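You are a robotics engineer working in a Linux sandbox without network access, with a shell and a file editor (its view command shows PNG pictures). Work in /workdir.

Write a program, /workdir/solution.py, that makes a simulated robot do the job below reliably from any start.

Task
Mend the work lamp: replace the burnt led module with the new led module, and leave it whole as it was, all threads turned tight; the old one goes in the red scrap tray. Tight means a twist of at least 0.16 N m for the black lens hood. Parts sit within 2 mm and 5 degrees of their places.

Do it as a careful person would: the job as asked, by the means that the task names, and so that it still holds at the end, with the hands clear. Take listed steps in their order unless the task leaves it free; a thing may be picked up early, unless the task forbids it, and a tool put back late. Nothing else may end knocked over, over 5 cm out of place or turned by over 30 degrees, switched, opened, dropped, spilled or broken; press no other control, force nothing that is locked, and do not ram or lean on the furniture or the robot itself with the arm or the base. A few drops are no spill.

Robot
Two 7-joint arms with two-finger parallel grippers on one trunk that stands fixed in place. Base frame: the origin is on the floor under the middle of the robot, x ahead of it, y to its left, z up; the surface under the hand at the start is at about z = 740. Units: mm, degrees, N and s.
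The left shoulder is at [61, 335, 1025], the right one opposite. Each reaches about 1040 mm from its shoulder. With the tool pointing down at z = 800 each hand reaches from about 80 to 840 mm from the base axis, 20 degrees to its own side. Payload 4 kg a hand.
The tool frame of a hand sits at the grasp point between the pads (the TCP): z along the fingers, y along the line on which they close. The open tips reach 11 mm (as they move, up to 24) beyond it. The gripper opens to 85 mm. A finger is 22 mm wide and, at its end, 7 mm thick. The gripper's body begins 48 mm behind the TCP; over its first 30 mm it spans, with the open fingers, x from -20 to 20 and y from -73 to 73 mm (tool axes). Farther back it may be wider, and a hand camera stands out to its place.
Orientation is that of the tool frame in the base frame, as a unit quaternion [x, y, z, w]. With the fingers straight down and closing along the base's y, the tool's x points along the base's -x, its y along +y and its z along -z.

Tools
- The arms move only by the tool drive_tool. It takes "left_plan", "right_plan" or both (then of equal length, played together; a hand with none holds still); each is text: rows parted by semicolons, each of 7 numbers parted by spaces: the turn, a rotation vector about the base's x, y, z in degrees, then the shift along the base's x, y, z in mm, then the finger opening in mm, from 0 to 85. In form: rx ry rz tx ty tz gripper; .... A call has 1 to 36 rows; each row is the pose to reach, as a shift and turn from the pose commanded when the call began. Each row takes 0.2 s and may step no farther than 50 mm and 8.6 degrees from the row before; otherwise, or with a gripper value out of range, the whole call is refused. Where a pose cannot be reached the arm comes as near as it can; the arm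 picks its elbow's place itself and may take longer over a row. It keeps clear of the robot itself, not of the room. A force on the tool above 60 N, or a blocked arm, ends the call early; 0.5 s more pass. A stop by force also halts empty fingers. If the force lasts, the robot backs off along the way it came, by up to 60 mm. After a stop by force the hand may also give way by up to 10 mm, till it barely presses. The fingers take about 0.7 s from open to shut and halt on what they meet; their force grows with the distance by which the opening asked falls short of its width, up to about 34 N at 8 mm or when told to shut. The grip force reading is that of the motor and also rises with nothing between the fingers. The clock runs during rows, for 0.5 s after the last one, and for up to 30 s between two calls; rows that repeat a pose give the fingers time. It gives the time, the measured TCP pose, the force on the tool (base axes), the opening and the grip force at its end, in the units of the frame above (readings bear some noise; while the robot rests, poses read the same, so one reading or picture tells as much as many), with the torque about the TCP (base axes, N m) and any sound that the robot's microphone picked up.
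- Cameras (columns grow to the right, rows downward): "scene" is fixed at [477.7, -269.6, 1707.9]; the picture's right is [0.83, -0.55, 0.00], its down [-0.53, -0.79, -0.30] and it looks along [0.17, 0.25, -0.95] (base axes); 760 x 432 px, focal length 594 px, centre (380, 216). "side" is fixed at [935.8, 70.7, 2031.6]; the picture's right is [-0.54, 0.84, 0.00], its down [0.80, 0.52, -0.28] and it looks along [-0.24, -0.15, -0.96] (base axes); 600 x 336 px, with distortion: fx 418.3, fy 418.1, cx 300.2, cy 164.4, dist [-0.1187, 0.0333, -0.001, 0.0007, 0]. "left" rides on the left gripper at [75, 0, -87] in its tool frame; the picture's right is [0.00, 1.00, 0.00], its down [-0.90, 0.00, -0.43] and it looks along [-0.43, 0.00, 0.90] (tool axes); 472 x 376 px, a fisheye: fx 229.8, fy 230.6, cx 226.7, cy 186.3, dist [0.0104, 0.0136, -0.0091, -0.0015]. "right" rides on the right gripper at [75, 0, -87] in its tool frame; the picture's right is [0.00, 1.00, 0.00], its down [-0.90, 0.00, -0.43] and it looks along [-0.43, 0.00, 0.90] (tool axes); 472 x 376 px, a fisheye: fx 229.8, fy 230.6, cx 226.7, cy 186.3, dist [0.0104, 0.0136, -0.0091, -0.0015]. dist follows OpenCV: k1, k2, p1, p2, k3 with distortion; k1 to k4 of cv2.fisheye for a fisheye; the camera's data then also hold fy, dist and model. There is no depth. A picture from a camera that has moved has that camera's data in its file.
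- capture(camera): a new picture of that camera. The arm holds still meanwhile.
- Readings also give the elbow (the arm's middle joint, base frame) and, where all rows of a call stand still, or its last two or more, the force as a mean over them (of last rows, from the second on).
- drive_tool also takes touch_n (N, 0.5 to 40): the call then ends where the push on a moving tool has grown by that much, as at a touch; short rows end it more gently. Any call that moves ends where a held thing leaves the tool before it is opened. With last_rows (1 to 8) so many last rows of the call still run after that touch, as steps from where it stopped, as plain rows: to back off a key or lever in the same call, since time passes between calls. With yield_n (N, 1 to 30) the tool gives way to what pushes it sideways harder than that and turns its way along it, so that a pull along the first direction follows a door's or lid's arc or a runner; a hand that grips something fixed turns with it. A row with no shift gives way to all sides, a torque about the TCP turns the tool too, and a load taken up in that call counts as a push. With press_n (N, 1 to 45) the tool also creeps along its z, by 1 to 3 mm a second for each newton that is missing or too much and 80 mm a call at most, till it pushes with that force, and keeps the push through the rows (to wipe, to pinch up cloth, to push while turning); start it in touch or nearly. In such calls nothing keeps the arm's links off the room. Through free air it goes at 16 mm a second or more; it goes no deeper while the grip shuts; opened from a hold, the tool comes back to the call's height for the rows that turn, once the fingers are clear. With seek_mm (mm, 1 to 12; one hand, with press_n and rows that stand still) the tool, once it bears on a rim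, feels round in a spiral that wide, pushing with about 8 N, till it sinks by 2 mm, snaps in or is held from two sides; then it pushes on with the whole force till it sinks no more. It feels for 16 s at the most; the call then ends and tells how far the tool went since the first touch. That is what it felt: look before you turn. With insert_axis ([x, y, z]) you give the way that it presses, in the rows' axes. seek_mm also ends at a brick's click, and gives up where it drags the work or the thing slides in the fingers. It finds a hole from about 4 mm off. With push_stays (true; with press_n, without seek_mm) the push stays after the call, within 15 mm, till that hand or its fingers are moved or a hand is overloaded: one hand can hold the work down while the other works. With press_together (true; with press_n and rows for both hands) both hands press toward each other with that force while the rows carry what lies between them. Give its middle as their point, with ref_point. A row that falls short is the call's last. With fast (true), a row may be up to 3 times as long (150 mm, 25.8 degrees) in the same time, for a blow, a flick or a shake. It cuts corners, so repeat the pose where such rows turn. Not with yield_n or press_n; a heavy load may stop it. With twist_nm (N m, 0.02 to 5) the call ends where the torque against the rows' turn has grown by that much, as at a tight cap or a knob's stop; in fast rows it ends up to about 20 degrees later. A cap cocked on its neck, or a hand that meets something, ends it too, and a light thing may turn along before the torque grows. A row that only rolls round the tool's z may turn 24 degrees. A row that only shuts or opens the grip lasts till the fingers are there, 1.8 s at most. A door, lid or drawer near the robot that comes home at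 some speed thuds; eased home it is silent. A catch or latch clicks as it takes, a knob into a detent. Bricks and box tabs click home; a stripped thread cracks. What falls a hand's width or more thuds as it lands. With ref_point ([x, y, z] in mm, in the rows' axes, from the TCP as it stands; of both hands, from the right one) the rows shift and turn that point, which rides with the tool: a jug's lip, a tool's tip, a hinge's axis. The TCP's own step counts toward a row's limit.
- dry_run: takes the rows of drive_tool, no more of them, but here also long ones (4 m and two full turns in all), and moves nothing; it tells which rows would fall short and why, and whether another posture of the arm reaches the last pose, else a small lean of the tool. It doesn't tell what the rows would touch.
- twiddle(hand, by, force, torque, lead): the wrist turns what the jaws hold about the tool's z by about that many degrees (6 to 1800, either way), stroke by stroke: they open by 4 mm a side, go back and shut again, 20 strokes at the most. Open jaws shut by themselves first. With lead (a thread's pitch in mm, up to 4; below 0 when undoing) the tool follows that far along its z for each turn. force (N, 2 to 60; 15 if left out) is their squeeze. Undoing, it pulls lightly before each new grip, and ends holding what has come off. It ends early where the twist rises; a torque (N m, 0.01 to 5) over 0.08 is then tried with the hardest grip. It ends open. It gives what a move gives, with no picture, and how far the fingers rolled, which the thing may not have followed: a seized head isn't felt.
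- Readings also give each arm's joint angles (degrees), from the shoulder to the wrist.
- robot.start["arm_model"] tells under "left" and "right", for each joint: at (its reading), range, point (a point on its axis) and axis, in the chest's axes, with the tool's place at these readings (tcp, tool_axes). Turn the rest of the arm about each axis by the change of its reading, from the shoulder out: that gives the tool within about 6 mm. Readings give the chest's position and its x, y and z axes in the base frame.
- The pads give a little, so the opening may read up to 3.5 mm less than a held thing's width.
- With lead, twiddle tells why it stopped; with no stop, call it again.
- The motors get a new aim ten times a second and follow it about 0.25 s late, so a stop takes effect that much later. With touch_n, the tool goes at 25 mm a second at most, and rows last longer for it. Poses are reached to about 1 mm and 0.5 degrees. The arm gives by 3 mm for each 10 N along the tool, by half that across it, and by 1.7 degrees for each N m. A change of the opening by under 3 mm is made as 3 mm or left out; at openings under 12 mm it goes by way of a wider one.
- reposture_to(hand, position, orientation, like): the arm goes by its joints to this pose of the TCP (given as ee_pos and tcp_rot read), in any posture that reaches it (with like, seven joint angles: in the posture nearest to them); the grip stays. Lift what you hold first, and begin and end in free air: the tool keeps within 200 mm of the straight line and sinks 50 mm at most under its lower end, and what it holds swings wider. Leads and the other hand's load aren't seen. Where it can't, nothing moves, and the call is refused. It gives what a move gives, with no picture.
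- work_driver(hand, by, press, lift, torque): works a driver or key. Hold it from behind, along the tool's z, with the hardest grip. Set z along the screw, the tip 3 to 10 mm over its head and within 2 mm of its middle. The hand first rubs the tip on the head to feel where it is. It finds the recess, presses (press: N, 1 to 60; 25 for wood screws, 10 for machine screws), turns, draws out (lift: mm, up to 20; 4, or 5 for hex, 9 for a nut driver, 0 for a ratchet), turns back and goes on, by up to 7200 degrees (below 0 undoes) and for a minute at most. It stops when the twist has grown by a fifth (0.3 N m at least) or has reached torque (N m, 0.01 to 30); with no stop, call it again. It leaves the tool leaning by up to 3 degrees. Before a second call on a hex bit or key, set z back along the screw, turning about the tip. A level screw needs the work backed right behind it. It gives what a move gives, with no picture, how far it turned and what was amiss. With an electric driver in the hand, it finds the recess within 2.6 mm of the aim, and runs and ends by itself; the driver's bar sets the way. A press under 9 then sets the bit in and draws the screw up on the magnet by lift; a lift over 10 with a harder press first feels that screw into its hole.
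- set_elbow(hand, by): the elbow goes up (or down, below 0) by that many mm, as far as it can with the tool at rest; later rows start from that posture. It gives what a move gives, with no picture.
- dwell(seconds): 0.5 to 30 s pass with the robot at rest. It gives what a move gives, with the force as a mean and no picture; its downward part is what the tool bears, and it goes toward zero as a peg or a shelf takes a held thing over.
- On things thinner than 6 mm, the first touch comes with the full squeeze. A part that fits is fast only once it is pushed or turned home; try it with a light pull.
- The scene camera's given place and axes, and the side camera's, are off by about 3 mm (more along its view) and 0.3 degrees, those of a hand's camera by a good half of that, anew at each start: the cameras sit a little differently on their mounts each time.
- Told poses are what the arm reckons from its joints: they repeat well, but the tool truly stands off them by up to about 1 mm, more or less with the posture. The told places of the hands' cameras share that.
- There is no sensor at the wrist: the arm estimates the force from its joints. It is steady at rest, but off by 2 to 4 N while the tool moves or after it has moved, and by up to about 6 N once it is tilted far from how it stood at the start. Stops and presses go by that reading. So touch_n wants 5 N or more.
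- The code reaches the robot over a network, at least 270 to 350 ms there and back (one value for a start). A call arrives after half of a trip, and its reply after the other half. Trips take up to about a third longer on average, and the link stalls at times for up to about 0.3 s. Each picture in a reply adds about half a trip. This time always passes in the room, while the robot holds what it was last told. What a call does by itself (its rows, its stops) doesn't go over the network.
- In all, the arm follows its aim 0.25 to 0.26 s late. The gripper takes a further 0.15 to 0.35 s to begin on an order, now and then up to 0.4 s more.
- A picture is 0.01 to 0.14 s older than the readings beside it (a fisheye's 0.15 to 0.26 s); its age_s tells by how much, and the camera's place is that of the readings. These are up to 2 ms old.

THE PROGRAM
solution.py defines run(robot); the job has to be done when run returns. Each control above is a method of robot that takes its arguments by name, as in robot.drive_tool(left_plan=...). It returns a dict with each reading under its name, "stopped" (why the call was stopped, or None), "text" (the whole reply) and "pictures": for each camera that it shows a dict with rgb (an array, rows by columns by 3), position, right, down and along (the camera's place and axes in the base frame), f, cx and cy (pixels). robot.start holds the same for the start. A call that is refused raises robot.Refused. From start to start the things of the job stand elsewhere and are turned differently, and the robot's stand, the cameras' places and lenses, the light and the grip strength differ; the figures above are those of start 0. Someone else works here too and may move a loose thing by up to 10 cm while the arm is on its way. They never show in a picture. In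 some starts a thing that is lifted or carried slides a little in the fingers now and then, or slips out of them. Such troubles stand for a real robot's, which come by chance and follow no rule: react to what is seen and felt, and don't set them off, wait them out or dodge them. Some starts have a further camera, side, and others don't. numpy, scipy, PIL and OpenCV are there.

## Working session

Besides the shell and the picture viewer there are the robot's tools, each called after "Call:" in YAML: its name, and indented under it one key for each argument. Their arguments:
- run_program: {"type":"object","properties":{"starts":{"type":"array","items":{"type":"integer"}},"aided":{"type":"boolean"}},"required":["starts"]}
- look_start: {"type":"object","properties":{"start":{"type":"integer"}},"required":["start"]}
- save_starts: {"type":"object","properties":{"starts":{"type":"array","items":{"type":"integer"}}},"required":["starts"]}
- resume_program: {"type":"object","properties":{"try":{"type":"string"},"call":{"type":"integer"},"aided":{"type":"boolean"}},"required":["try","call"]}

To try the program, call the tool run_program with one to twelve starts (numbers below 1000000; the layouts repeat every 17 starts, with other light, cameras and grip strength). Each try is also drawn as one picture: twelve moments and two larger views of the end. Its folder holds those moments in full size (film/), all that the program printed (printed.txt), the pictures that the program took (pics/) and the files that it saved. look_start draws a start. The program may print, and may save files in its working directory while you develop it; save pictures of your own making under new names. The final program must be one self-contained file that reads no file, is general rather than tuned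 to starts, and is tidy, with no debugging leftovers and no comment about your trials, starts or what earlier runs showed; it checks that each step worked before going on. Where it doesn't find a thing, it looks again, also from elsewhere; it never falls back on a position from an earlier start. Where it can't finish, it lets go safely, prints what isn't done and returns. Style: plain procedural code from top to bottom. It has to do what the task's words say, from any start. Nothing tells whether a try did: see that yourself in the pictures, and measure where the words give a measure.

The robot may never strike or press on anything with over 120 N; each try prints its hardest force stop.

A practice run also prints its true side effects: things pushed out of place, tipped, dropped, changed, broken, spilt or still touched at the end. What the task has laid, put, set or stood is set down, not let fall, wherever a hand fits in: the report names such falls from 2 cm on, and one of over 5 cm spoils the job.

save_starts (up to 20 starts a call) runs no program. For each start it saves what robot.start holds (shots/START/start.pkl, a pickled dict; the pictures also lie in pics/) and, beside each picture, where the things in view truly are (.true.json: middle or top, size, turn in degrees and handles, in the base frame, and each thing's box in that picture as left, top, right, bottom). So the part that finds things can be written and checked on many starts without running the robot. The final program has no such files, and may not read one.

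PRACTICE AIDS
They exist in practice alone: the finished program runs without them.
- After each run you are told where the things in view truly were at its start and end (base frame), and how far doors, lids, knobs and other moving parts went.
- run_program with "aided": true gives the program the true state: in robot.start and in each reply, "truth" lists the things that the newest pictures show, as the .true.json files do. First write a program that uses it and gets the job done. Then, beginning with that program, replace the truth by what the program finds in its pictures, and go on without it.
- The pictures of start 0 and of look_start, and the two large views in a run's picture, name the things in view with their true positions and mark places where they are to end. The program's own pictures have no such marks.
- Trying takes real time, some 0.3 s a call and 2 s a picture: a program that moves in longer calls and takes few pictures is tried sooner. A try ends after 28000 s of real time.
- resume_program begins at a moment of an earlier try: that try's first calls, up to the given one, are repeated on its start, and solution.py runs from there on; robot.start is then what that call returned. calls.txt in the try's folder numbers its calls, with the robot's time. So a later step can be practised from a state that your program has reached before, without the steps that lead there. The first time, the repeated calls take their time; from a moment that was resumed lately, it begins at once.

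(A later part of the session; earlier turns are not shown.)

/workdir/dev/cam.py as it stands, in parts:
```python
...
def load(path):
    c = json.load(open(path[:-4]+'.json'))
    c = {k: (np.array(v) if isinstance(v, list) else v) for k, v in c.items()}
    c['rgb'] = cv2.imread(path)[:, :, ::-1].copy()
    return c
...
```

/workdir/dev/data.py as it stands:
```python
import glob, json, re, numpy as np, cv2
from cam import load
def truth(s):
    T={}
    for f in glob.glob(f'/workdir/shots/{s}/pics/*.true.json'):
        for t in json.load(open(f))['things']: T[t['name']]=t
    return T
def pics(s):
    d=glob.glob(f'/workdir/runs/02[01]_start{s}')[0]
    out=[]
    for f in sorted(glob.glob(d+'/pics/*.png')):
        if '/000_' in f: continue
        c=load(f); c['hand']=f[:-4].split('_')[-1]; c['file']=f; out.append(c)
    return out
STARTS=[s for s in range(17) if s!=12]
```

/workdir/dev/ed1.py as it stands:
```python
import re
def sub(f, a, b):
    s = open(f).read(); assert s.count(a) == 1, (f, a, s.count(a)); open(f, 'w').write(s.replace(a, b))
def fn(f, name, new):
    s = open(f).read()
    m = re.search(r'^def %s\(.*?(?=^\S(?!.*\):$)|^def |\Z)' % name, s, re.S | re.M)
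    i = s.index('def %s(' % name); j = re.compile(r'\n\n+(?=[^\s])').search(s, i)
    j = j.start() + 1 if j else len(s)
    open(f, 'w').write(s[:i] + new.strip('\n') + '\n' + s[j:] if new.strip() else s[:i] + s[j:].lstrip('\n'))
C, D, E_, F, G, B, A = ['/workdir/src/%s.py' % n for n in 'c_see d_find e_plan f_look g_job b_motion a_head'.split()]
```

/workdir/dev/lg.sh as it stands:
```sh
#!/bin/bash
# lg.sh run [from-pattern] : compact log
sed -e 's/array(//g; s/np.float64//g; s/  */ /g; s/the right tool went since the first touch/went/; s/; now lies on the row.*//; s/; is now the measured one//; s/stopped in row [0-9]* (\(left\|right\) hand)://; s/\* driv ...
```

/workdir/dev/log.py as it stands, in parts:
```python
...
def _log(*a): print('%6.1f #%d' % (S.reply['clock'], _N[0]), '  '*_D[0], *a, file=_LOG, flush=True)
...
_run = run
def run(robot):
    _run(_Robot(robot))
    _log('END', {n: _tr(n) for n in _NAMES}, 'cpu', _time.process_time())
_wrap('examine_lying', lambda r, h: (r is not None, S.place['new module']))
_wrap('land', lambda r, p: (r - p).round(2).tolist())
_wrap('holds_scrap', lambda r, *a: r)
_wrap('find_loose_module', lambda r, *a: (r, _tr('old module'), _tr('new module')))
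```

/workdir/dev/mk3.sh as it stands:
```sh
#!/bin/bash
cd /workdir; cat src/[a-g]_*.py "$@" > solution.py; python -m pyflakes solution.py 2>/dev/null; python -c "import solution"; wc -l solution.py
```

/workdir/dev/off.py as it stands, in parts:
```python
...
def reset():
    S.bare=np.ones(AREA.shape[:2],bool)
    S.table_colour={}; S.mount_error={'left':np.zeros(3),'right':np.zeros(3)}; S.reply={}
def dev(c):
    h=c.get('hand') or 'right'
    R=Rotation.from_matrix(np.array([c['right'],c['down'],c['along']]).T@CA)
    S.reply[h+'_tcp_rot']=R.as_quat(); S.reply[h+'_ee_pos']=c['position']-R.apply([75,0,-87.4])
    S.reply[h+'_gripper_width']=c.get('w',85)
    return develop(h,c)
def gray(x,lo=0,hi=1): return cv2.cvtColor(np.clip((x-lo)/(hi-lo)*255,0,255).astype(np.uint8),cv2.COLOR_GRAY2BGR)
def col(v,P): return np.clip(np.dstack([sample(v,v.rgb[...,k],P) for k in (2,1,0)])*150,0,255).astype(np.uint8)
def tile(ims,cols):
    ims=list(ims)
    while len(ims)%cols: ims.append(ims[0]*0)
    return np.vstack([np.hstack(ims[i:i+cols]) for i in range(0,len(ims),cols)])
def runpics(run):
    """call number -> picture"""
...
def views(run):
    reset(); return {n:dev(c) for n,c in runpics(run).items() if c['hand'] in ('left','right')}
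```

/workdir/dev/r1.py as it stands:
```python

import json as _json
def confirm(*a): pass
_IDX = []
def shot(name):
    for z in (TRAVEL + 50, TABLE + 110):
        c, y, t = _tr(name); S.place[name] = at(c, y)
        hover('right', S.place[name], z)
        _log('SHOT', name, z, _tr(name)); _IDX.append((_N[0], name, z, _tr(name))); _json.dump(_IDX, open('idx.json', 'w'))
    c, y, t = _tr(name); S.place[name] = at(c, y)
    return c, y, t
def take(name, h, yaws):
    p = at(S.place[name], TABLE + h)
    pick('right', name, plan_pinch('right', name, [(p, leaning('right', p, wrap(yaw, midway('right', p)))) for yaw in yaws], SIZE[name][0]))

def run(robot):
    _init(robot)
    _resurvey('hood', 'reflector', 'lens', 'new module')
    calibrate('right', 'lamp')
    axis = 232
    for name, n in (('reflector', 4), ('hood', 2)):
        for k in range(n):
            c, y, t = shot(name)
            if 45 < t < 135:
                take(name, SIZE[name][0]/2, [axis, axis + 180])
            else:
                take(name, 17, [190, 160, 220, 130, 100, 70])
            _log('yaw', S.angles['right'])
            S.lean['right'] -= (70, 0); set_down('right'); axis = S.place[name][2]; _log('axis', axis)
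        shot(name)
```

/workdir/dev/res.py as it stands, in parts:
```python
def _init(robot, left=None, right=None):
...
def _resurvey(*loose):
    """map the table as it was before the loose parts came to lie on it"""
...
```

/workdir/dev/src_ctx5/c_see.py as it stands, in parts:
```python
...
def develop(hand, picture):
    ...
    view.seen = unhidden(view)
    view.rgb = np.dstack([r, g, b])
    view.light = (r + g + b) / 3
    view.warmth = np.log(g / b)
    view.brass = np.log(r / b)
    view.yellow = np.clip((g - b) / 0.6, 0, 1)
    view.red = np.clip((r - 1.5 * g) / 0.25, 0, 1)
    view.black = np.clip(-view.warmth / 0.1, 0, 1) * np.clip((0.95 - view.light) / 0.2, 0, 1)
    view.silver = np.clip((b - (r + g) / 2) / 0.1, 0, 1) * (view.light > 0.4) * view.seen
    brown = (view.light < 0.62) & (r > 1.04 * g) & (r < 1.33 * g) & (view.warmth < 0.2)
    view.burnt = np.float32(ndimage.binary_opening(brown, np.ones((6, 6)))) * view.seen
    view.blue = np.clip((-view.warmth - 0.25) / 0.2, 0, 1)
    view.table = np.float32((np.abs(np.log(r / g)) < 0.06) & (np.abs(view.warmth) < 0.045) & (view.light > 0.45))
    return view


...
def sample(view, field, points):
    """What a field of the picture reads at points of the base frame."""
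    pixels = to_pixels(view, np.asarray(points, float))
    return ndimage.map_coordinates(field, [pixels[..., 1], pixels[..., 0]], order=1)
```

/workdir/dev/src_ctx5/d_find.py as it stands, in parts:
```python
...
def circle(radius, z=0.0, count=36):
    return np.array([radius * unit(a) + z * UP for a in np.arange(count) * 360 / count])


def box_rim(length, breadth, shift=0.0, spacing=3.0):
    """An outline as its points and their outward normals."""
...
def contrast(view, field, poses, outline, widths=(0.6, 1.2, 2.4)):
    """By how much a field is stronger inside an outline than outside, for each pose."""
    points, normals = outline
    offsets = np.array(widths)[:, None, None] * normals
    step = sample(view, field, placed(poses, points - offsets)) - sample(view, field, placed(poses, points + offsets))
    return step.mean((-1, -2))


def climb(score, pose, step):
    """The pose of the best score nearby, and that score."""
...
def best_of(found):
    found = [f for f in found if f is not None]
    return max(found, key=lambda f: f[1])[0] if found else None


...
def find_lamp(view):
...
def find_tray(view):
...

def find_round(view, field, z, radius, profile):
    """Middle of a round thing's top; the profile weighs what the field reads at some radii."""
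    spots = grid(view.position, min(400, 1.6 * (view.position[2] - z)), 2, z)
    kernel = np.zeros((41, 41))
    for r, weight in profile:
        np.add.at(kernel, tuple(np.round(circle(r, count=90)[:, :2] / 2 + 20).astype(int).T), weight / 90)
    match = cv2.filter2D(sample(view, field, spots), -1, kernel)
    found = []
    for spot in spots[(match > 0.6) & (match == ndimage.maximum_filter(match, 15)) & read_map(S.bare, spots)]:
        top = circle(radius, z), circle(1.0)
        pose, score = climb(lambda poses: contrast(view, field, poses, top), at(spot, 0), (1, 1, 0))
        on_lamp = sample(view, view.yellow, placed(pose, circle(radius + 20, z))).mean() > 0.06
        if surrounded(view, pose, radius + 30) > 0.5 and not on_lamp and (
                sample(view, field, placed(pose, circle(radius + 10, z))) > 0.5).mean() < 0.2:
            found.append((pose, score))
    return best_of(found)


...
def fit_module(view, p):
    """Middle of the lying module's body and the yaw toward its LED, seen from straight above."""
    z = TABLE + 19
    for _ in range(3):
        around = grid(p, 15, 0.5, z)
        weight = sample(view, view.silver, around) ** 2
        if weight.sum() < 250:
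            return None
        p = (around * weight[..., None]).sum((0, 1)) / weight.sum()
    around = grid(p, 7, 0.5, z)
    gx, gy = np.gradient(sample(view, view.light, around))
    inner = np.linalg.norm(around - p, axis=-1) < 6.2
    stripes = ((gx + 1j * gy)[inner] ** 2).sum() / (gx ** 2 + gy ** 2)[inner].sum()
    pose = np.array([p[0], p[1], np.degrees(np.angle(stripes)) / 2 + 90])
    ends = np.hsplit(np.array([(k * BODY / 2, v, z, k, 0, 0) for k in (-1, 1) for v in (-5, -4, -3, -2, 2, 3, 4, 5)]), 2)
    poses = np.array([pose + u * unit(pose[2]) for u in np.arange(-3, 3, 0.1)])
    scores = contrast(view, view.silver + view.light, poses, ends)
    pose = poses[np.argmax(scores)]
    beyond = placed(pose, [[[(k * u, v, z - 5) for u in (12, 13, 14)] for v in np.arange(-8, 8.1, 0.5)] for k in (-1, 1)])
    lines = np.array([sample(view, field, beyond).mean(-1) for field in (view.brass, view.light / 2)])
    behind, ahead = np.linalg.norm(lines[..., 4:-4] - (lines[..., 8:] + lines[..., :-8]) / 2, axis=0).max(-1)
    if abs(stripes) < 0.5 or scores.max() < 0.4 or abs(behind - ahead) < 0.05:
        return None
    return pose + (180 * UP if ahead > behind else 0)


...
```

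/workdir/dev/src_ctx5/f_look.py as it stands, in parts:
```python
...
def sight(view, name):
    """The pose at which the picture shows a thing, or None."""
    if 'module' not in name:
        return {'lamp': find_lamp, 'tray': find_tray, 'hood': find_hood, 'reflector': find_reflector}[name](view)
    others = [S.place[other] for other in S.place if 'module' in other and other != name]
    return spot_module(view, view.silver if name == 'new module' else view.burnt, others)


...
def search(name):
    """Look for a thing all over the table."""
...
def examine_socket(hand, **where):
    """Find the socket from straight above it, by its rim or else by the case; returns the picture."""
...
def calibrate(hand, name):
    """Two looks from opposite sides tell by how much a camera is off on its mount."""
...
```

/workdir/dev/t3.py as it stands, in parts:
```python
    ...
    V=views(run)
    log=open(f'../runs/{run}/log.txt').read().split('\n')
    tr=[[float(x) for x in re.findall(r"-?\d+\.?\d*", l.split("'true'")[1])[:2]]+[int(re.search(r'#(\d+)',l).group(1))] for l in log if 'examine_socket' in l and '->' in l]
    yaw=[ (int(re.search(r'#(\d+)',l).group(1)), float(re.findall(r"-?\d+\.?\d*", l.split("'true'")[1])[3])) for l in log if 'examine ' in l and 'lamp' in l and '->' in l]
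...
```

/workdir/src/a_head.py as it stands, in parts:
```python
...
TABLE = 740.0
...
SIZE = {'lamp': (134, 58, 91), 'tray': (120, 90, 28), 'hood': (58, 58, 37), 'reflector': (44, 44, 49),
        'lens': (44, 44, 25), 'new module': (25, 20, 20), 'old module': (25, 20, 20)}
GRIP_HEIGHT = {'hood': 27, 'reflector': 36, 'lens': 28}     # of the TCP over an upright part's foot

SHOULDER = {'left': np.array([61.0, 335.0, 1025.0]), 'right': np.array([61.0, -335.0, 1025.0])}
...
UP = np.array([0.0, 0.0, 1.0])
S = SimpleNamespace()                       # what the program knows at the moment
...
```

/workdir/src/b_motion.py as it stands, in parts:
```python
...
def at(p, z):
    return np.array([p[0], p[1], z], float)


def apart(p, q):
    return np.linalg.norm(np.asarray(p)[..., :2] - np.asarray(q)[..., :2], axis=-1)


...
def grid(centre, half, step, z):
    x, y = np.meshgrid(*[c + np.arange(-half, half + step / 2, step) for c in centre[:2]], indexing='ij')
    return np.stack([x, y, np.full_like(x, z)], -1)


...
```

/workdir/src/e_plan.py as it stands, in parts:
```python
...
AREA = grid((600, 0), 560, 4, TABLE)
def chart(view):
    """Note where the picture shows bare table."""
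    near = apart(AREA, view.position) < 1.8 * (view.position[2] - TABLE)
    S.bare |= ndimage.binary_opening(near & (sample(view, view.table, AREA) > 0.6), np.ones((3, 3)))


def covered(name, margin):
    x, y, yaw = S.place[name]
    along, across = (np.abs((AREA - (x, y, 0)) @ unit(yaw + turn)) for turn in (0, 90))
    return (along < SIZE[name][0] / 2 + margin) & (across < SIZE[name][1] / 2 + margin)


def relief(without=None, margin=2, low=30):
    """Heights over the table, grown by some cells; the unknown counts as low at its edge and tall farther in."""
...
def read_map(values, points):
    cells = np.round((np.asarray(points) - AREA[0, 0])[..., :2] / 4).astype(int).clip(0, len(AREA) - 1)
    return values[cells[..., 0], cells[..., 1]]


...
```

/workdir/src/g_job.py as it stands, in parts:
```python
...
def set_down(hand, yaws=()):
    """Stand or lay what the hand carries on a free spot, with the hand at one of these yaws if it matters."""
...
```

Call:
resume_program:
  try: "037_start8"
  call: 121
  aided: true

```text
start 8: the program crashed; ended at 490 s after 84 calls; force stops 0; side effects: none; picture: runs/047_start8/film.png
truly, at the start (base frame, mm): yellow lamp body middle [564.0, -126.0, 765.0], turned -108.0 degrees; reflector middle [553.0, -159.0, 797.0], turned -108.0 degrees; lens middle [553.0, -159.0, 818.0], turned -108.0 degrees; new led module middle [670.0, -136.0, 750.0], turned -138.0 degrees; black lens hood middle [553.0, -159.0, 801.0], turned -108.0 degrees; burnt led module middle [553.0, -159.0, 788.0], turned -108.0 degrees; scrap tray top [718.0, 100.0, 744.0], turned -117.0 degrees; red scrap tray middle [718.0, 100.0, 754.0], turned -117.0 degrees
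truly, at the end (base frame, mm): yellow lamp body middle [568.0, -126.0, 765.0], turned -107.0 degrees; reflector middle [624.0, -544.0, 755.0], turned 70.0 degrees; lens middle [491.0, -264.0, 752.0], turned 117.0 degrees; new led module middle [670.0, -136.0, 750.0], turned -138.0 degrees; black lens hood middle [466.0, -336.0, 758.0], turned -8.0 degrees; burnt led module middle [558.0, -158.0, 788.0], turned -107.0 degrees; scrap tray top [718.0, 100.0, 744.0], turned -117.0 degrees; work lamp leaflet middle [943.0, -209.0, 873.0], turned -84.0 degrees
Traceback (most recent call last):
  File "solution.py", line 1514, in run
    take(name, 17, [190, 160, 220, 130, 100, 70])
    ~~~~^^^^^^^^^^^^^^^^^^^^^^^^^^^^^^^^^^^^^^^^^
  File "solution.py", line 1501, in take
    pick('right', name, plan_pinch('right', name, [(p, leaning('right', p, wrap(yaw, midway('right', p)))) for yaw in yaws], SIZE[name][0]))
    ~~~~^^^^^^^^^^^^^^^^^^^^^^^^^^^^^^^^^^^^^^^^^^^^^^^^^^^^^^^^^^^^^^^^^^^^^^^^^^^^^^^^^^^^^^^^^^^^^^^^^^^^^^^^^^^^^^^^^^^^^^^^^^^^^^^^^^^^
  File "solution.py", line 898, in pick
    grasp(hand, name, across)
    ~~~~~^^^^^^^^^^^^^^^^^^^^
  File "solution.py", line 1428, in g
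    r = f(*a, **k)
  File "solution.py", line 222, in grasp
    raise Trouble('the %s hand did not get hold of the %s' % (hand, name))
<run_path>.Trouble: the right hand did not get hold of the reflector
```

```bash
cd /workdir && dev/lg.sh 047_start8; tail -8 runs/047_start8/joints.txt; cd dev; python -c "
from off import *
P=runpics('047_start8'); import json
ims=[cv2.imread(P[k]['file']) for k in list(P)[-8:]]
cv2.imwrite('/tmp/a.png',tile([cv2.resize(i[:260,60:412],None,fx=1.1,fy=1.1) for i in ims],4))
"
```

```text
 365.7 #15 examine_socket right -> ([ 558.5, -158.5, 0. ]), 'true', [ 558.1, -158.5, 0. ]))
 372.7 #19 examine_socket right -> ([ 557.7, -156.9, 0. ]), 'true', [ 558.1, -158.5, 0. ]))
 372.7 #19 calibrate right lamp -> [-0.9 -0.2 0. ]
 378.9 #23 SHOT reflector 925.0 ([557, -242, 762], 142, 90)
 381.8 #26 SHOT reflector 850.0 ([557, -242, 762], 142, 90)
 394.0 #33 grasp right reflector 44 -> ([ 556.8, -241.8, 778.6]), 43.3, 20.7)
 394.0 #33 yaw [232. 0. 0.]
 394.0 #33 set_down right
 396.2 #34 held right reflector [ 1. 0.5 16.5 -90. 90. ] at [ 557. -242. 876.]
 404.8 #37 {'touch_n': 6} right [ 546.4 -488.7 767.1] F [-0.9, 3.2, -3.1] w 43.3 [" TOUCH
 407.8 #39 axis 232.0
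 414.5 #42 SHOT reflector 925.0 ([552, -482, 755], 132, 180)
 418.2 #45 SHOT reflector 850.0 ([552, -482, 755], 132, 180)
 428.2 #50 grasp right reflector 44 -> ([ 551.9, -481.5, 773.7]), 44.1, 21.5)
 428.2 #50 yaw [190. 0. 0.]
 428.2 #50 set_down right
 430.5 #51 held right reflector [ 0.2 0.2 18.4 -58. 180. ] at [ 552. -482. 875.]
 440.0 #55 {'touch_n': 6} right [ 564. -466.7 771.9] F [-2.2, 3.5, -2] w 44.1 [" TOUCH
 442.9 #57 axis 190.0
 446.4 #59 SHOT reflector 925.0 ([574, -466, 762], 99, 90)
 449.3 #62 SHOT reflector 850.0 ([574, -466, 762], 99, 90)
 459.1 #67 grasp right reflector 44 -> ([ 574.3, -465.8, 778.2]), 44.1, 20.9)
 459.1 #67 yaw [190. 0. 0.]
 459.1 #67 set_down right
 461.3 #68 held right reflector [ -0. 0.1 16.2 -91. 90. ] at [ 574. -466. 875.]
 469.0 #71 {'touch_n': 6} right [ 565. -466.8 767.6] F [-1.6, 1.3, -1.8] w 44.1 [" TOUCH
 472.2 #73 axis 190.0
 475.9 #75 SHOT reflector 925.0 ([574, -465, 755], 71, 0)
 478.9 #78 SHOT reflector 850.0 ([574, -465, 755], 71, 0)
 489.5 #84 !! TROUBLE the right hand did not get hold of the reflector
76 right [ 501. -447.  874.] [166.   0.   0.] [ -2.  32.  20. 100. -13.  51.  13.] [ 282. -343. 1382.] w 61.2
77 right [ 501. -446.  850.] [166.   0.   0.] [ -2.  34.  19. 101. -14.  48.  14.] [ 295. -346. 1374.] w 61.2
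79 right [ 501. -447.  875.] [166.   0.   0.] [ -2.  31.  19. 100. -13.  51.  13.] [ 280. -343. 1383.] w 61.2
80 right [ 574. -465.  875.] [190.   0.   0.] [-8. 39. 12. 84. -9. 58. 32.] [ 324. -371. 1350.] w 65.4
81 right [ 574. -465.  821.] [190.   0.   0.] [ -8.  44.  11.  87. -10.  51.  33.] [ 347. -376. 1329.] w 65.4
82 right [ 574. -465.  774.] [190.   0.   0.] [ -9.  48.  10.  88. -11.  45.  33.] [ 368. -383. 1307.] w 65.4
83 right [ 574. -465.  773.] [190.   0.   0.] [ -9.  48.  10.  88. -11.  45.  33.] [ 368. -383. 1306.] w 38.0
84 right [ 574. -465.  774.] [190.   0.   0.] [ -9.  48.  10.  88. -11.  45.  33.] [ 368. -383. 1306.] w 65.4
```

View /tmp/a.png

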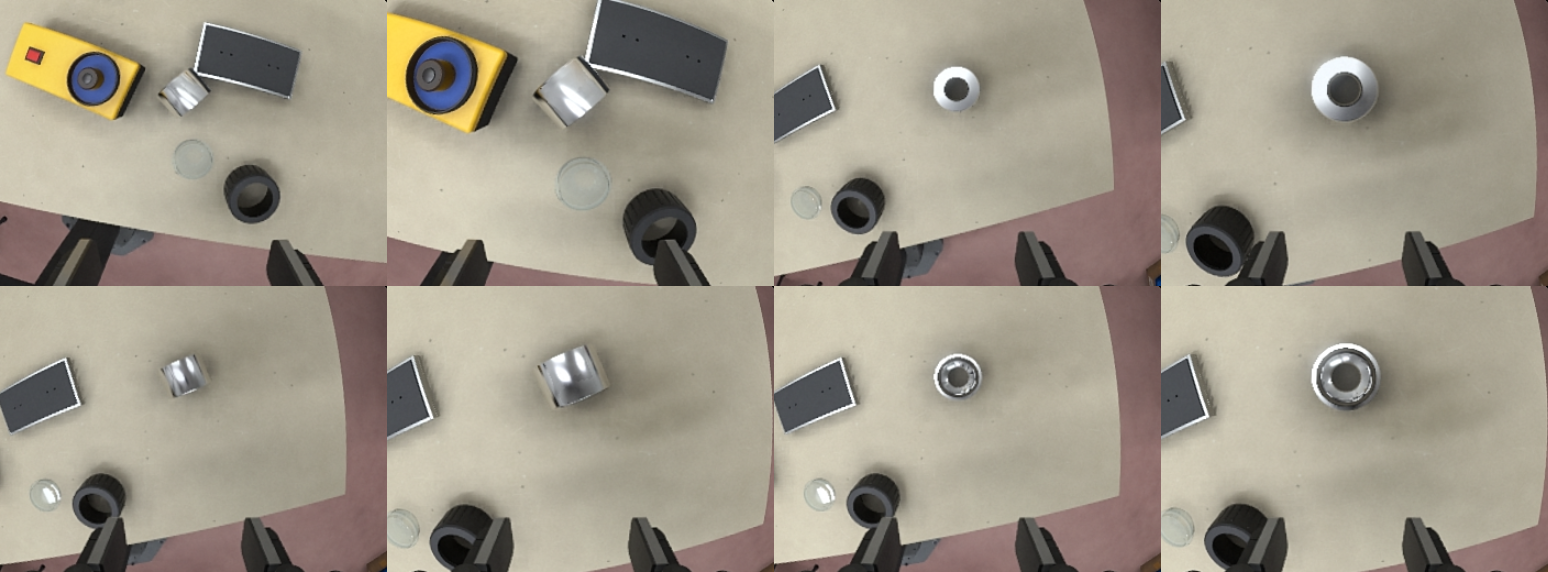

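```bash
cd /workdir/dev; python - <<'EOF'
s=open('r1.py').read()
s=s[:s.index('def run(robot)')]+'''
def run(robot):
    _init(robot)
    _resurvey('hood')
    calibrate('right', 'lamp')
    name = 'hood'
    for k in range(3):
        c, y, t = shot(name)
        if 45 < t < 135:
            take(name, SIZE[name][0]/2, [axis, axis + 180])
        else:
            take(name, 17, [190, 160, 220, 130, 100, 70])
        _log('yaw', S.angles['right'])
        S.lean['right'] -= (70, 0); set_down('right'); axis = S.place[name][2]; _log('axis', axis)
    shot(name)
    # the lamp without the hood, for comparison
    examine_socket('right')
'''
open('r1.py','w').write(s)
EOF
cd ..; dev/mk3.sh dev/log.py dev/res.py dev/r1.py
```

```text
1519 solution.py
```

Call:
resume_program:
  try: "044_start12"
  call: 285
  aided: true

```text
start 12: the program crashed; ended at 727 s after 68 calls; force stops 0; side effects: none; picture: runs/048_start12/film.png
truly, at the start (base frame, mm): yellow lamp body middle [501.0, -2.0, 765.0], turned -91.0 degrees; reflector middle [500.0, -36.0, 797.0], turned -91.0 degrees; lens middle [500.0, -36.0, 818.0], turned -91.0 degrees; new led module middle [480.0, -205.0, 750.0], turned -57.0 degrees; black lens hood middle [500.0, -36.0, 801.0], turned -91.0 degrees; burnt led module middle [500.0, -36.0, 788.0], turned -91.0 degrees; scrap tray top [624.0, 236.0, 744.0], turned -115.0 degrees; red scrap tray middle [624.0, 236.0, 754.0], turned -115.0 degrees; work lamp leaflet middle [779.0, -95.0, 873.0], turned -78.0 degrees
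truly, at the end (base frame, mm): yellow lamp body middle [504.0, 1.0, 765.0], turned -91.0 degrees; reflector middle [503.0, -33.0, 797.0], turned -81.0 degrees; lens middle [503.0, -33.0, 818.0], turned -80.0 degrees; new led module middle [504.0, -33.0, 788.0], turned 89.0 degrees; black lens hood middle [428.0, -215.0, 758.0], turned 130.0 degrees; burnt led module middle [629.0, 246.0, 754.0], turned -65.0 degrees; scrap tray top [624.0, 236.0, 744.0], turned -115.0 degrees; red scrap tray middle [624.0, 236.0, 754.0], turned -115.0 degrees; work lamp leaflet middle [779.0, -95.0, 873.0], turned -78.0 degrees
Traceback (most recent call last):
  File "solution.py", line 1516, in run
    S.lean['right'] -= (70, 0); set_down('right'); axis = S.place[name][2]; _log('axis', axis)
                                ~~~~~~~~^^^^^^^^^
  File "solution.py", line 1428, in g
    r = f(*a, **k)
  File "solution.py", line 991, in set_down
    travel(hand, at(p, TRAVEL), angles, within=4)
    ~~~~~~^^^^^^^^^^^^^^^^^^^^^^^^^^^^^^^^^^^^^^^
  File "solution.py", line 244, in travel
    move(hand, within_reach(hand, q), (yaw,), opening, within=4)
    ~~~~^^^^^^^^^^^^^^^^^^^^^^^^^^^^^^^^^^^^^^^^^^^^^^^^^^^^^^^^
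  File "solution.py", line 187, in move
    stopped = drive(hand, p, angles, 18 if S.load[hand] else 40)
  File "solution.py", line 1450, in drive
    r = _drive(hand, p, angles, step, **o)
  File "solution.py", line 174, in drive
    check_load(hand)
    ~~~~~~~~~~^^^^^^
  File "solution.py", line 153, in check_load
    raise Trouble('the %s slipped out of the %s hand' % (name, hand))
<run_path>.Trouble: the hood slipped out of the right hand
```

```bash
cd /workdir && dev/lg.sh 048_start12; tail -6 runs/048_start12/joints.txt; cd dev; python -c "
from off import *
P=runpics('048_start12'); import json
ims=[cv2.imread(P[k]['file']) for k in list(P)[-6:]]
cv2.imwrite('/tmp/a.png',tile([cv2.resize(i[:260,60:412],None,fx=1.3,fy=1.3) for i in ims],3))
"
```

```text
 627.4 #13 examine_socket right -> ([504.5, -33.1, 0. ]), 'true', [503.4, -33. , 0. ]))
 634.5 #17 examine_socket right -> ([504. , -32.1, 0. ]), 'true', [503.4, -33. , 0. ]))
 634.5 #17 calibrate right lamp -> [-0.5 -0.3 0. ]
 639.4 #20 SHOT hood 925.0 ([376, -174, 758], -175, 180)
 642.2 #23 SHOT hood 850.0 ([376, -174, 758], -175, 180)
 653.3 #29 grasp right hood 58 -> ([ 376.7, -173.7, 773. ]), 57.6, 31)
 653.3 #29 yaw [190. 0. 0.]
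 653.3 #29 set_down right
 655.6 #30 held right hood [ -1.2 0.3 14.6 -5. 180. ] at [ 377. -174. 875.]
 666.5 #35 {'touch_n': 6} right [ 435.8 -227.4 778.9] F [1.7, 3.1, 1.2] w 57.6 [" TOUCH
 669.3 #37 axis 270.0
 674.9 #40 SHOT hood 925.0 ([435, -225, 769], -179, 90)
 677.7 #43 SHOT hood 850.0 ([435, -225, 769], -179, 90)
 688.5 #48 grasp right hood 58 -> ([ 435.4, -225.2, 785.5]), 57.9, 30.6)
 688.5 #48 yaw [270. 0. 0.]
 688.5 #48 set_down right
 690.4 #49 held right hood [ -0.1 0.5 16.3 -90. 90. ] at [ 434. -225. 875.]
 697.7 #52 {'touch_n': 6} right [ 424.5 -216.3 772.6] F [0.6, 2.9, 1.6] w 57.9 [" TOUCH
 700.7 #54 axis 270.0
 706.3 #57 SHOT hood 925.0 ([424, -208, 758], 93, 0)
 709.0 #60 SHOT hood 850.0 ([424, -208, 758], 93, 0)
 720.4 #65 grasp right hood 58 -> ([ 423.9, -207.5, 773.6]), 57.6, 30.5)
 720.4 #65 yaw [190. 0. 0.]
 720.4 #65 set_down right
 722.5 #66 held right hood [ 0.2 0.6 14.6 -97. 0. ] at [ 424. -208. 876.]
 725.0 #67 SLID right hood [ 0.3 4.7 117.5 -140. 0. ] at [ 424. -213. 876.]
 725.0 #67 {} right [ 423.9 -213.1 875.5] F [1, 1.2, 1] w 43.5 ['heard: thud', ' the held thing left the tool']
 726.4 #68 !! TROUBLE the hood slipped out of the right hand
63 right [ 424. -208.  830.] [190.   0.   0.] [ -6.  34. -35. 115.  29.  41. -36.] [ 289. -363. 1377.] w 78.7
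64 right [ 424. -207.  774.] [190.   0.   0.] [ -2.  40. -29. 117.  36.  32. -42.] [ 328. -346. 1348.] w 78.7
65 right [ 424. -208.  774.] [190.   0.   0.] [ -2.  40. -29. 117.  36.  32. -42.] [ 328. -346. 1348.] w 57.6
66 right [ 424. -208.  876.] [190.   0.   0.] [-10.  29. -40. 112.  25.  48. -33.] [ 258. -374. 1393.] w 57.6
67 right [ 424. -213.  876.] [270.   0.   0.] [-20.  35. -56. 112.  37.  53.  16.] [ 282. -421. 1371.] w 43.5
68 right [ 424. -216.  875.] [270.   0.   0.] [-23.  38. -61. 112.  41.  55.  32.] [ 289. -438. 1361.] w 0.0
```

View /tmp/a.png

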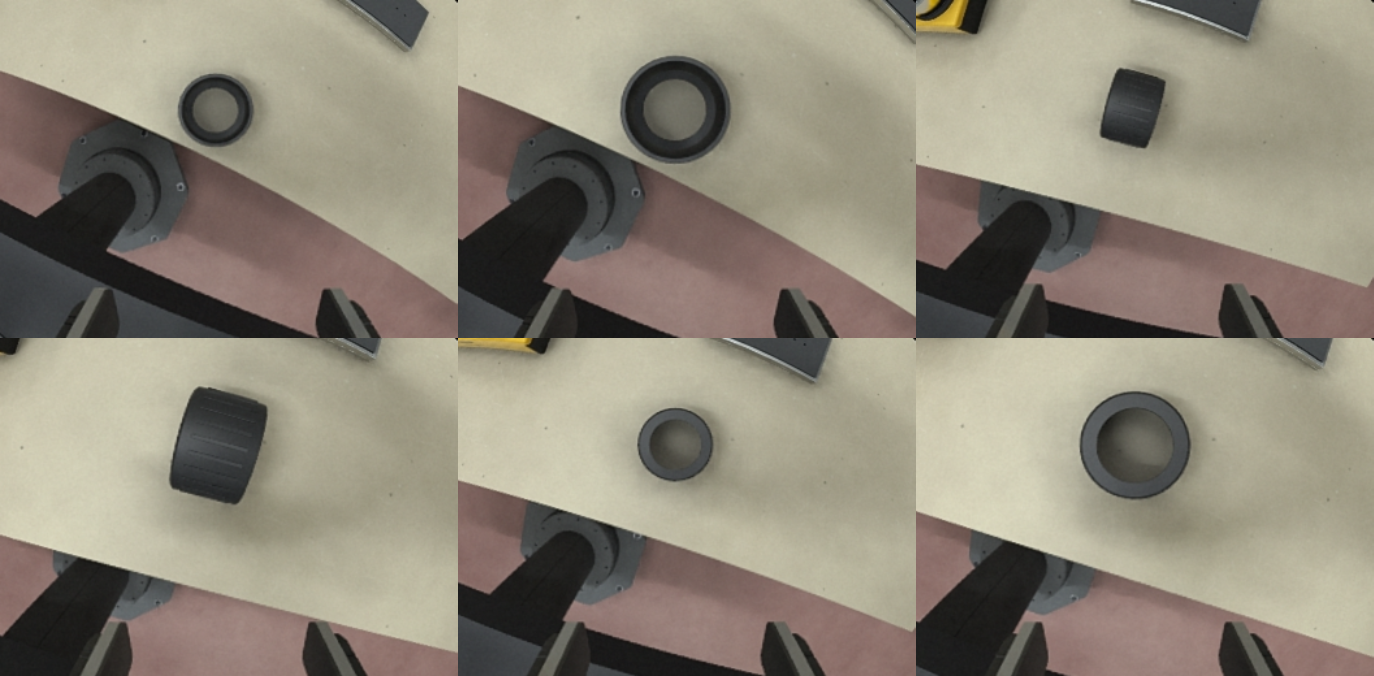

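```bash
cd /workdir/dev; cat > t5.py <<'EOF'
from off import *
import json,re
def shots(run):
    V=views(run); idx=json.load(open(f'../runs/{run}/idx.json'))
    base=int(open(f'../runs/{run}/calls.txt').read().split('\n')[-2].split()[0])
    keys=list(V)[-len(idx):] if run!='x' else None
    return [(V[k],i) for k,i in zip(keys,idx)]
if __name__=='__main__':
  rows=[]
  R=np.arange(0,34,2.)
  print(R)
  for run in ('045_start8','047_start8','048_start12'):
    for v,(n,name,z,(c,y,t)) in shots(run):
        if z>900: continue
        h={'hood':37,'reflector':30,'lens':17 if t>90 else 8}[name]
        P=grid(c,45,0.5,TABLE+h)
        rows+= [col(v,P), gray(sample(v,v.silver,P)), gray(sample(v,-v.warmth,P),-0.05,0.2), gray(sample(v,v.light,P),0.2,1.4), gray(sample(v,v.black,P)), gray(sample(v,v.table,P))]
        if abs(t-90)>40:
            print(name,t)
            for f in ('light','black' if name=='hood' else 'silver'):
                print('  ',f,np.array([np.median(sample(v,getattr(v,f),at(c,TABLE+h)+circle(r))) for r in R]))
  cv2.imwrite('/tmp/a.png',cv2.resize(tile(rows,12),None,fx=0.7,fy=0.7))
EOF
python t5.py
```

```text
[ 0.  2.  4.  6.  8. 10. 12. 14. 16. 18. 20. 22. 24. 26. 28. 30. 32.]
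lens 175
   light [1.03 1.03 1.02 1.01 1.   1.   0.98 0.98 0.96 0.92 0.93 0.96 0.99 1.   1.01 1.01 1.02]
   silver [0.46 0.43 0.44 0.47 0.62 0.71 0.71 0.69 0.65 0.62 0.62 0.34 0.1  0.07 0.07 0.06 0.05]
lens 0
   light [1.   1.01 1.01 1.06 1.04 1.   1.   1.01 0.98 0.91 0.92 0.97 0.99 1.01 1.03 1.03 1.03]
   silver [0.37 0.39 0.45 0.66 0.54 0.38 0.39 0.42 0.43 0.46 0.44 0.28 0.07 0.05 0.04 0.04 0.04]
reflector 180
   light [0.39 0.38 0.38 0.37 0.4  0.46 0.84 1.16 1.13 1.09 1.06 0.78 0.75 0.79 0.82 0.83 0.85]
   silver [0.   0.   0.   0.   0.04 0.29 0.99 1.   1.   1.   1.   0.21 0.   0.   0.   0.   0.  ]
reflector 0
   light [0.43 0.43 0.42 0.41 0.44 0.82 0.91 0.82 0.68 0.41 1.05 1.   0.77 0.8  0.83 0.85 0.88]
   silver [0.16 0.19 0.15 0.13 0.09 0.8  1.   1.   0.71 0.14 0.99 0.82 0.   0.   0.   0.   0.  ]
hood 180
   light [0.69 0.68 0.68 0.67 0.66 0.65 0.62 0.59 0.5  0.3  0.29 0.24 0.2  0.31 0.53 0.84 0.88]
   black [0.39 0.29 0.32 0.33 0.3  0.31 0.3  0.3  0.6  1.   1.   0.86 0.71 1.   0.88 0.06 0.  ]
hood 0
   light [0.61 0.6  0.58 0.57 0.54 0.51 0.46 0.44 0.42 0.41 0.45 0.51 0.5  0.5  0.41 0.79 0.82]
   black [0.31 0.29 0.31 0.29 0.27 0.29 0.28 0.26 0.24 0.28 0.91 1.   1.   1.   0.73 0.06 0.  ]
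```

View /tmp/a.png

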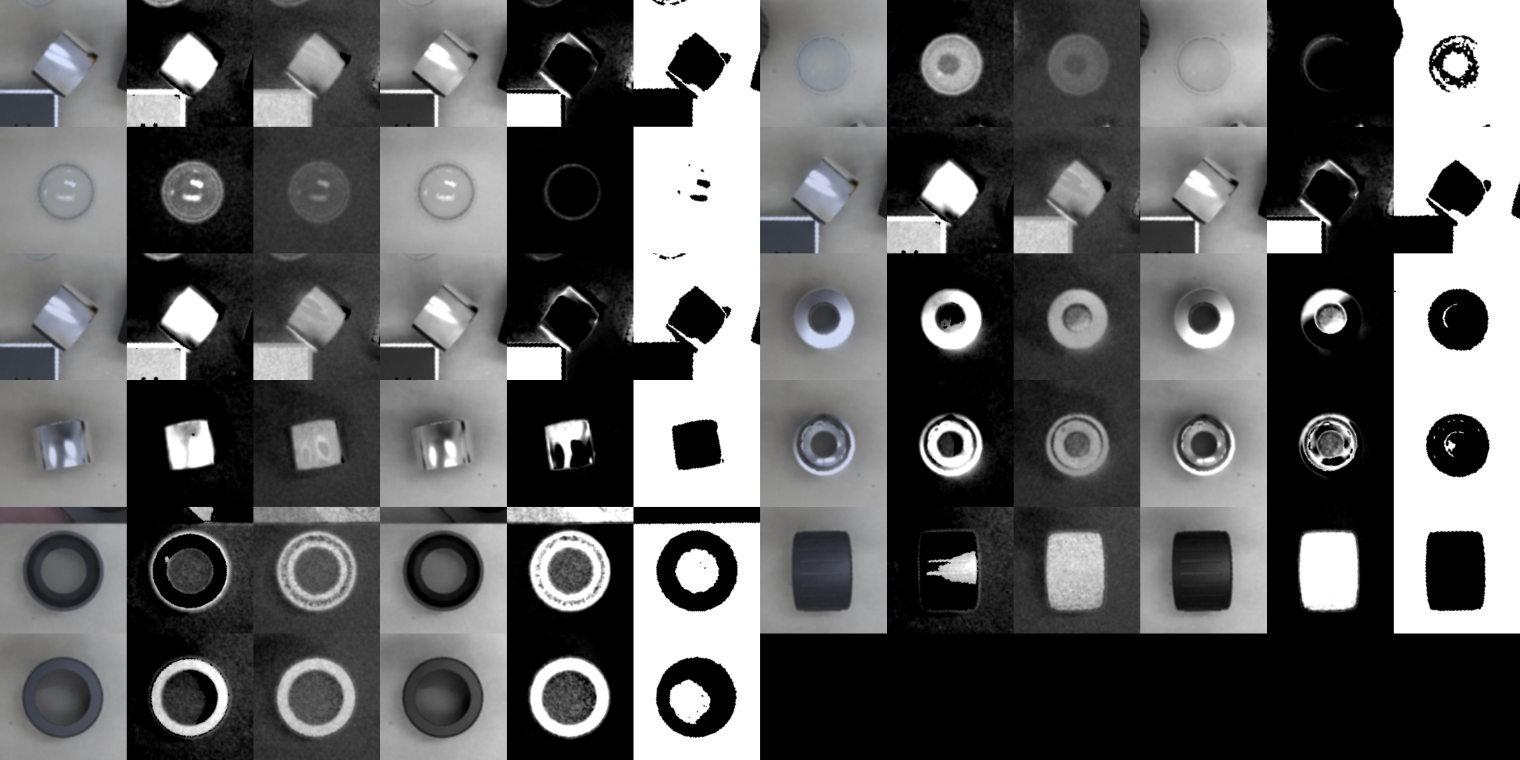

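```bash
cd /workdir/dev; cat > t6.py <<'EOF'
from off import *
import re,os,pickle
out=[]
for d in sorted(glob.glob('../runs/0[34]*')):
    run=os.path.basename(d)
    if not os.path.exists(d+'/log.txt') or 'survey' not in open(d+'/log.txt').readline(): continue
    L=[l.replace('np.float64','') for l in open(d+'/log.txt') if re.search(r'(examine|confirm) right (hood|reflector)',l)]
    if not L: continue
    try: P=runpics(run+'/..'*0)
    except Exception as e: print(run,e); continue
    P=runpics(run) if len(glob.glob(f'../runs/{run}*'))==1 else None
    if P is None: continue
    reset(); first=[k for k in P if P[k]['hand']=='right'][0]; dev(P[first])
    for l in L:
        n=int(re.search(r'#(\d+)',l).group(1)); kind,name=re.search(r'(examine|confirm) right (hood|reflector)',l).groups()
        c=[float(x) for x in re.findall(r'-?\d+\.?\d*',l.split("'true'")[1])]
        if n not in P: continue
        v=dev(P[n]); out.append((run,n,kind,name,c,P[n],S.table_colour['right']))
pickle.dump(out,open('/tmp/parts.pkl','wb')); print(len(out))
EOF
python t6.py; cat > t7.py <<'EOF'
from off import *
import pickle
D=pickle.load(open('/tmp/parts.pkl','rb'))
R=np.arange(0,34,2.); prof={}
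for run,n,kind,name,c,pic,tc in D:
    if kind!='examine' or c[4]>5: continue
    reset(); S.table_colour['right']=tc; v=dev(pic); p=(find_hood if name=='hood' else find_reflector)(v)
    if p is None: print('none',run,n); continue
    h={'hood':37,'reflector':30}[name]
    for f,F in (('light',v.light),('black',v.black) if name=='hood' else ('cool',-v.warmth)):
        prof.setdefault((name,f),[]).append([np.median(sample(v,F,at(p,TABLE+h)+circle(r))) for r in R])
print(R)
for k,a in prof.items():
    a=np.array(a); print(k,len(a)); print(' min',a.min(0)); print(' med',np.median(a,0)); print(' max',a.max(0))
a=np.array(prof['reflector','light']); print(np.sort(a[:,9]/np.maximum(a[:,7],a[:,10])))
EOF
python t7.py
```

```text
80
[ 0.  2.  4.  6.  8. 10. 12. 14. 16. 18. 20. 22. 24. 26. 28. 30. 32.]
('reflector', 'light') 19
 min [0.62 0.62 0.62 0.62 0.62 0.85 0.92 0.88 0.69 0.58 0.77 0.79 0.76 0.8  0.83 0.83 0.85]
 med [0.72 0.72 0.73 0.75 0.73 0.89 0.95 0.91 0.87 0.65 0.97 1.13 0.84 0.84 0.87 0.9  0.92]
 max [0.76 0.75 0.76 0.91 0.76 0.92 0.99 0.95 0.96 0.78 1.31 1.26 0.94 0.9  0.94 0.97 1.  ]
('reflector', 'cool') 19
 min [ 0.09  0.1   0.1   0.1   0.1   0.1   0.11  0.11  0.11  0.09  0.1   0.06 -0.   -0.   -0.   -0.   -0.  ]
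 med [0.1  0.1  0.11 0.11 0.1  0.11 0.12 0.12 0.12 0.1  0.11 0.09 0.02 0.01 0.01 0.01 0.01]
 max [0.11 0.12 0.12 0.12 0.11 0.12 0.13 0.13 0.13 0.12 0.12 0.1  0.04 0.02 0.01 0.01 0.01]
('hood', 'light') 22
 min [0.56 0.55 0.53 0.5  0.48 0.46 0.43 0.42 0.4  0.38 0.41 0.48 0.48 0.44 0.39 0.77 0.8 ]
 med [0.61 0.61 0.59 0.57 0.54 0.5  0.46 0.44 0.42 0.41 0.45 0.5  0.5  0.49 0.49 0.82 0.84]
 max [0.64 0.63 0.63 0.61 0.58 0.55 0.5  0.46 0.44 0.43 0.48 0.52 0.52 0.52 0.62 0.84 0.87]
('hood', 'black') 22
 min [0.16 0.25 0.26 0.26 0.27 0.26 0.24 0.23 0.18 0.2  0.87 1.   1.   1.   0.23 0.   0.  ]
 med [0.32 0.32 0.34 0.32 0.32 0.3  0.29 0.27 0.25 0.33 0.99 1.   1.   1.   0.45 0.03 0.  ]
 max [0.42 0.43 0.37 0.38 0.4  0.38 0.4  0.36 0.32 0.45 1.   1.   1.   1.   0.69 0.09 0.04]
[0.52 0.55 0.58 0.58 0.61 0.61 0.63 0.65 0.65 0.67 0.68 0.69 0.69 0.69 0.7  0.72 0.73 0.73 0.76]
```

```bash
cd /workdir/dev; cat > ed2.py <<'EOF'
from ed1 import *
sub(C, """    view.silver = np.clip((b - (r + g) / 2) / 0.1, 0, 1) * (view.light > 0.4) * view.seen
""", """    view.silver = np.clip((b - (r + g) / 2) / 0.1, 0, 1) * (view.light > 0.4) * view.seen
    view.part = {'hood': view.black * (view.light < 0.62) * view.seen,
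                 'reflector': np.clip((-view.warmth - 0.06) / 0.03, 0, 1) * (view.light > 0.56) * view.seen,
                 'lens': np.clip((view.silver - 0.1) / 0.25, 0, 1) * (view.light > 0.75)}
""")
fn(C, 'patches', '''
def patches(view, field, z, smallest, largest, heights=None):
    """The points of each patch, of an area in that range, that a field shows at height z, clear of those heights."""
    ground = grid(view.position, min(500, 2.2 * (view.position[2] - z)), 2, z)
    shown = sample(view, field, ground) > 0.45
    for share in () if heights is None else np.arange(0, 0.4, 0.05):
        ray = ground + share * (view.position - ground)
        shown &= ray[..., 2] > TABLE + read_map(heights, ray)
    count, labels, stats, _ = cv2.connectedComponentsWithStats(np.uint8(shown))
    return [ground[labels == k] for k in range(1, count) if smallest < 4 * stats[k, cv2.CC_STAT_AREA] < largest]
''')
fn(D, 'find_hood', '')
fn(D, 'find_reflector', '')
fn(D, 'find_round', '''
def spot_part(view, name):
    """Where the hood, the reflector or the lens shows, whichever way up, on what was free table."""
    field = cv2.morphologyEx(np.float32(view.part[name]), cv2.MORPH_CLOSE, np.ones((7, 7)))
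    z, area = TABLE + {'hood': 22, 'reflector': 33, 'lens': 12}[name], SIZE[name][0] ** 2
    found = [patch for patch in patches(view, field, z, 0.3 * area, 1.6 * area, relief(name, 0, 40))
             if np.ptp(patch, axis=0).max() < 1.7 * SIZE[name][0]]
    return best_of([(at(patch.mean(0), 0), -apart(patch.mean(0), S.place[name])) for patch in found])


def fit_part(view, name, p):
    """Exact pose of the hood, the reflector or the lens and which way up it is, seen from straight above."""
    def fit(rim, height, yaws=(0,)):
        def score(poses):
            return contrast(view, view.part[name], poses, (rim[0] + (TABLE + height) * UP, rim[1]))

        poses = np.vstack([grid(p, 8, 2, yaw).reshape(-1, 3) for yaw in yaws])
        return climb(score, poses[np.argmax(score(poses))], (1, 1, 4 * (len(yaws) > 1)))

    def light(radius):
        return np.median(sample(view, view.light, at(pose, TABLE + LENGTH[name]) + circle(radius)))

    rim = circle(SIZE[name][0] / 2 - 0.4), circle(1.0)
    if name == 'lens':
        fits = {'upright': fit(rim, 6), 'upside down': fit(rim, 17)}
    elif name == 'hood':
        fits = {'upright': fit(rim, 37), 'on its side': fit(box_rim(40, 59), 35, range(0, 180, 15))}
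    else:
        fits = {'upright': fit(rim, 30), 'on its side': fit(box_rim(30, 30), 40, (streaks(view, at(p, TABLE + 42), 12)[0],))}
    way = max(fits, key=lambda way: fits[way][1])
    pose, clearness = fits[way]
    if way == 'upright' and name != 'lens':
        if light(23) < 0.37 if name == 'hood' else light(18) > 0.85 * max(light(14), light(20)):
            way = 'upside down'
        elif name == 'reflector' and light(4) < 0.53:
            way = 'upright, without lens'
    return (pose, way) if clearness > 0.25 else (p, None)


def streaks(view, p, radius):
    """Direction of the streaks of light along a lying shiny cylinder, and how clear they are (0 to 1)."""
    around = grid(p, radius + 1, 0.5, p[2])
    gx, gy = np.gradient(sample(view, view.light, around))
    inner = apart(around, p) < radius
    grain = ((gx + 1j * gy)[inner] ** 2).sum() / (gx ** 2 + gy ** 2)[inner].sum()
    return np.degrees(np.angle(grain)) / 2 + 90, abs(grain)
''')
sub(D, """    around = grid(p, 7, 0.5, z)
    gx, gy = np.gradient(sample(view, view.light, around))
    inner = np.linalg.norm(around - p, axis=-1) < 6.2
    stripes = ((gx + 1j * gy)[inner] ** 2).sum() / (gx ** 2 + gy ** 2)[inner].sum()
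    pose = np.array([p[0], p[1], np.degrees(np.angle(stripes)) / 2 + 90])
""", """    yaw, clearness = streaks(view, p, 6.2)
    pose = at(p, yaw)
""")
sub(D, "if abs(stripes) < 0.5 or", "if clearness < 0.5 or")
sub(A, "GRIP_HEIGHT =", "LENGTH = {'hood': 37, 'reflector': 30, 'lens': 25}\nGRIP_HEIGHT =")
sub(F, """    if 'module' not in name:
        return {'lamp': find_lamp, 'tray': find_tray, 'hood': find_hood, 'reflector': find_reflector}[name](view)
""", """    if name in LENGTH:
        return spot_part(view, name)
    if 'module' not in name:
        return find_lamp(view) if name == 'lamp' else find_tray(view)
""")
EOF
python ed2.py; cat > t8.py <<'EOF'
from off import *
import json,pickle
from t5 import shots
def prep(run, known):
    V=views(run); S.bare=np.zeros(AREA.shape[:2],bool)
    for k in list(V)[:4]: chart(V[k])
    S.place={n:np.array(p,float) for n,p in known.items()}
    for n in S.place: S.bare|=covered(n,20 if n in ('lamp','tray') else 8)
    return V
K8={'lamp':(568,-126,-107),'tray':(718,100,-117),'hood':(466,-336,0),'reflector':(557,-242,0),'lens':(491,-264,0),'new module':(670,-136,0)}
K12={'lamp':(504,1,-91),'tray':(624,236,-115),'hood':(376,-174,0)}
for run,K in (('045_start8',K8),('047_start8',K8),('048_start12',K12)):
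    sh=shots(run); V=prep(run,K)
    for n in K:
        if n in LENGTH:
            print(run,n,'survey',[None if p is None else (p-K[n])[:2].round().tolist() for k in list(V)[:6] for p in [spot_part(V[k],n)]])
    for v,(n,name,z,(c,y,t)) in sh:
        S.place[name]=at(c,0)
        p=spot_part(v,name)
        r=fit_part(v,name,p) if p is not None and z<900 else None
        print(run,name,z,'tilt',t,'yaw',y,'spot',None if p is None else (p-c)[:2],'' if r is None else ((r[0]-at(c,0)),r[1]))
D=pickle.load(open('/tmp/parts.pkl','rb')); last=None
for run,n,kind,name,c,pic,tc in D:
    if run!=last:
        P=runpics(run); reset(); S.bare=np.zeros(AREA.shape[:2],bool)
        for k in list(P)[:4]:
            if P[k]['hand'] in SHOULDER: chart(dev(P[k]))
        last=run
    S.place={name:at(c,0)}; S.bare|=covered(name,5)
    v=dev(pic); p=spot_part(v,name); r=fit_part(v,name,p) if p is not None and kind=='examine' else None
    e=None if p is None else apart(p,c)
    if e is None or e>4.5 or (r and (r[1]!='upright' or apart(r[0],c)>2.2)): print(run,n,kind,name,c[4],e,r and (r[0]-at(c,0),r[1]))
EOF
sed -i "s/a-e\]_/a-f]_/" off.py; python t8.py
```

```text
Traceback (most recent call last):
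  File "/workdir/dev/ed2.py", line 8, in <module>
    fn(C, 'patches', '''
    ~~^^^^^^^^^^^^^^^^^^
  File "/workdir/dev/ed1.py", line 7, in fn
    i = s.index('def %s(' % name); j = re.compile(r'\n\n+(?=[^\s])').search(s, i)
ValueError: substring not found
Traceback (most recent call last):
  File "/workdir/dev/t8.py", line 15, in <module>
    if n in LENGTH:
            ^^^^^^
NameError: name 'LENGTH' is not defined
```

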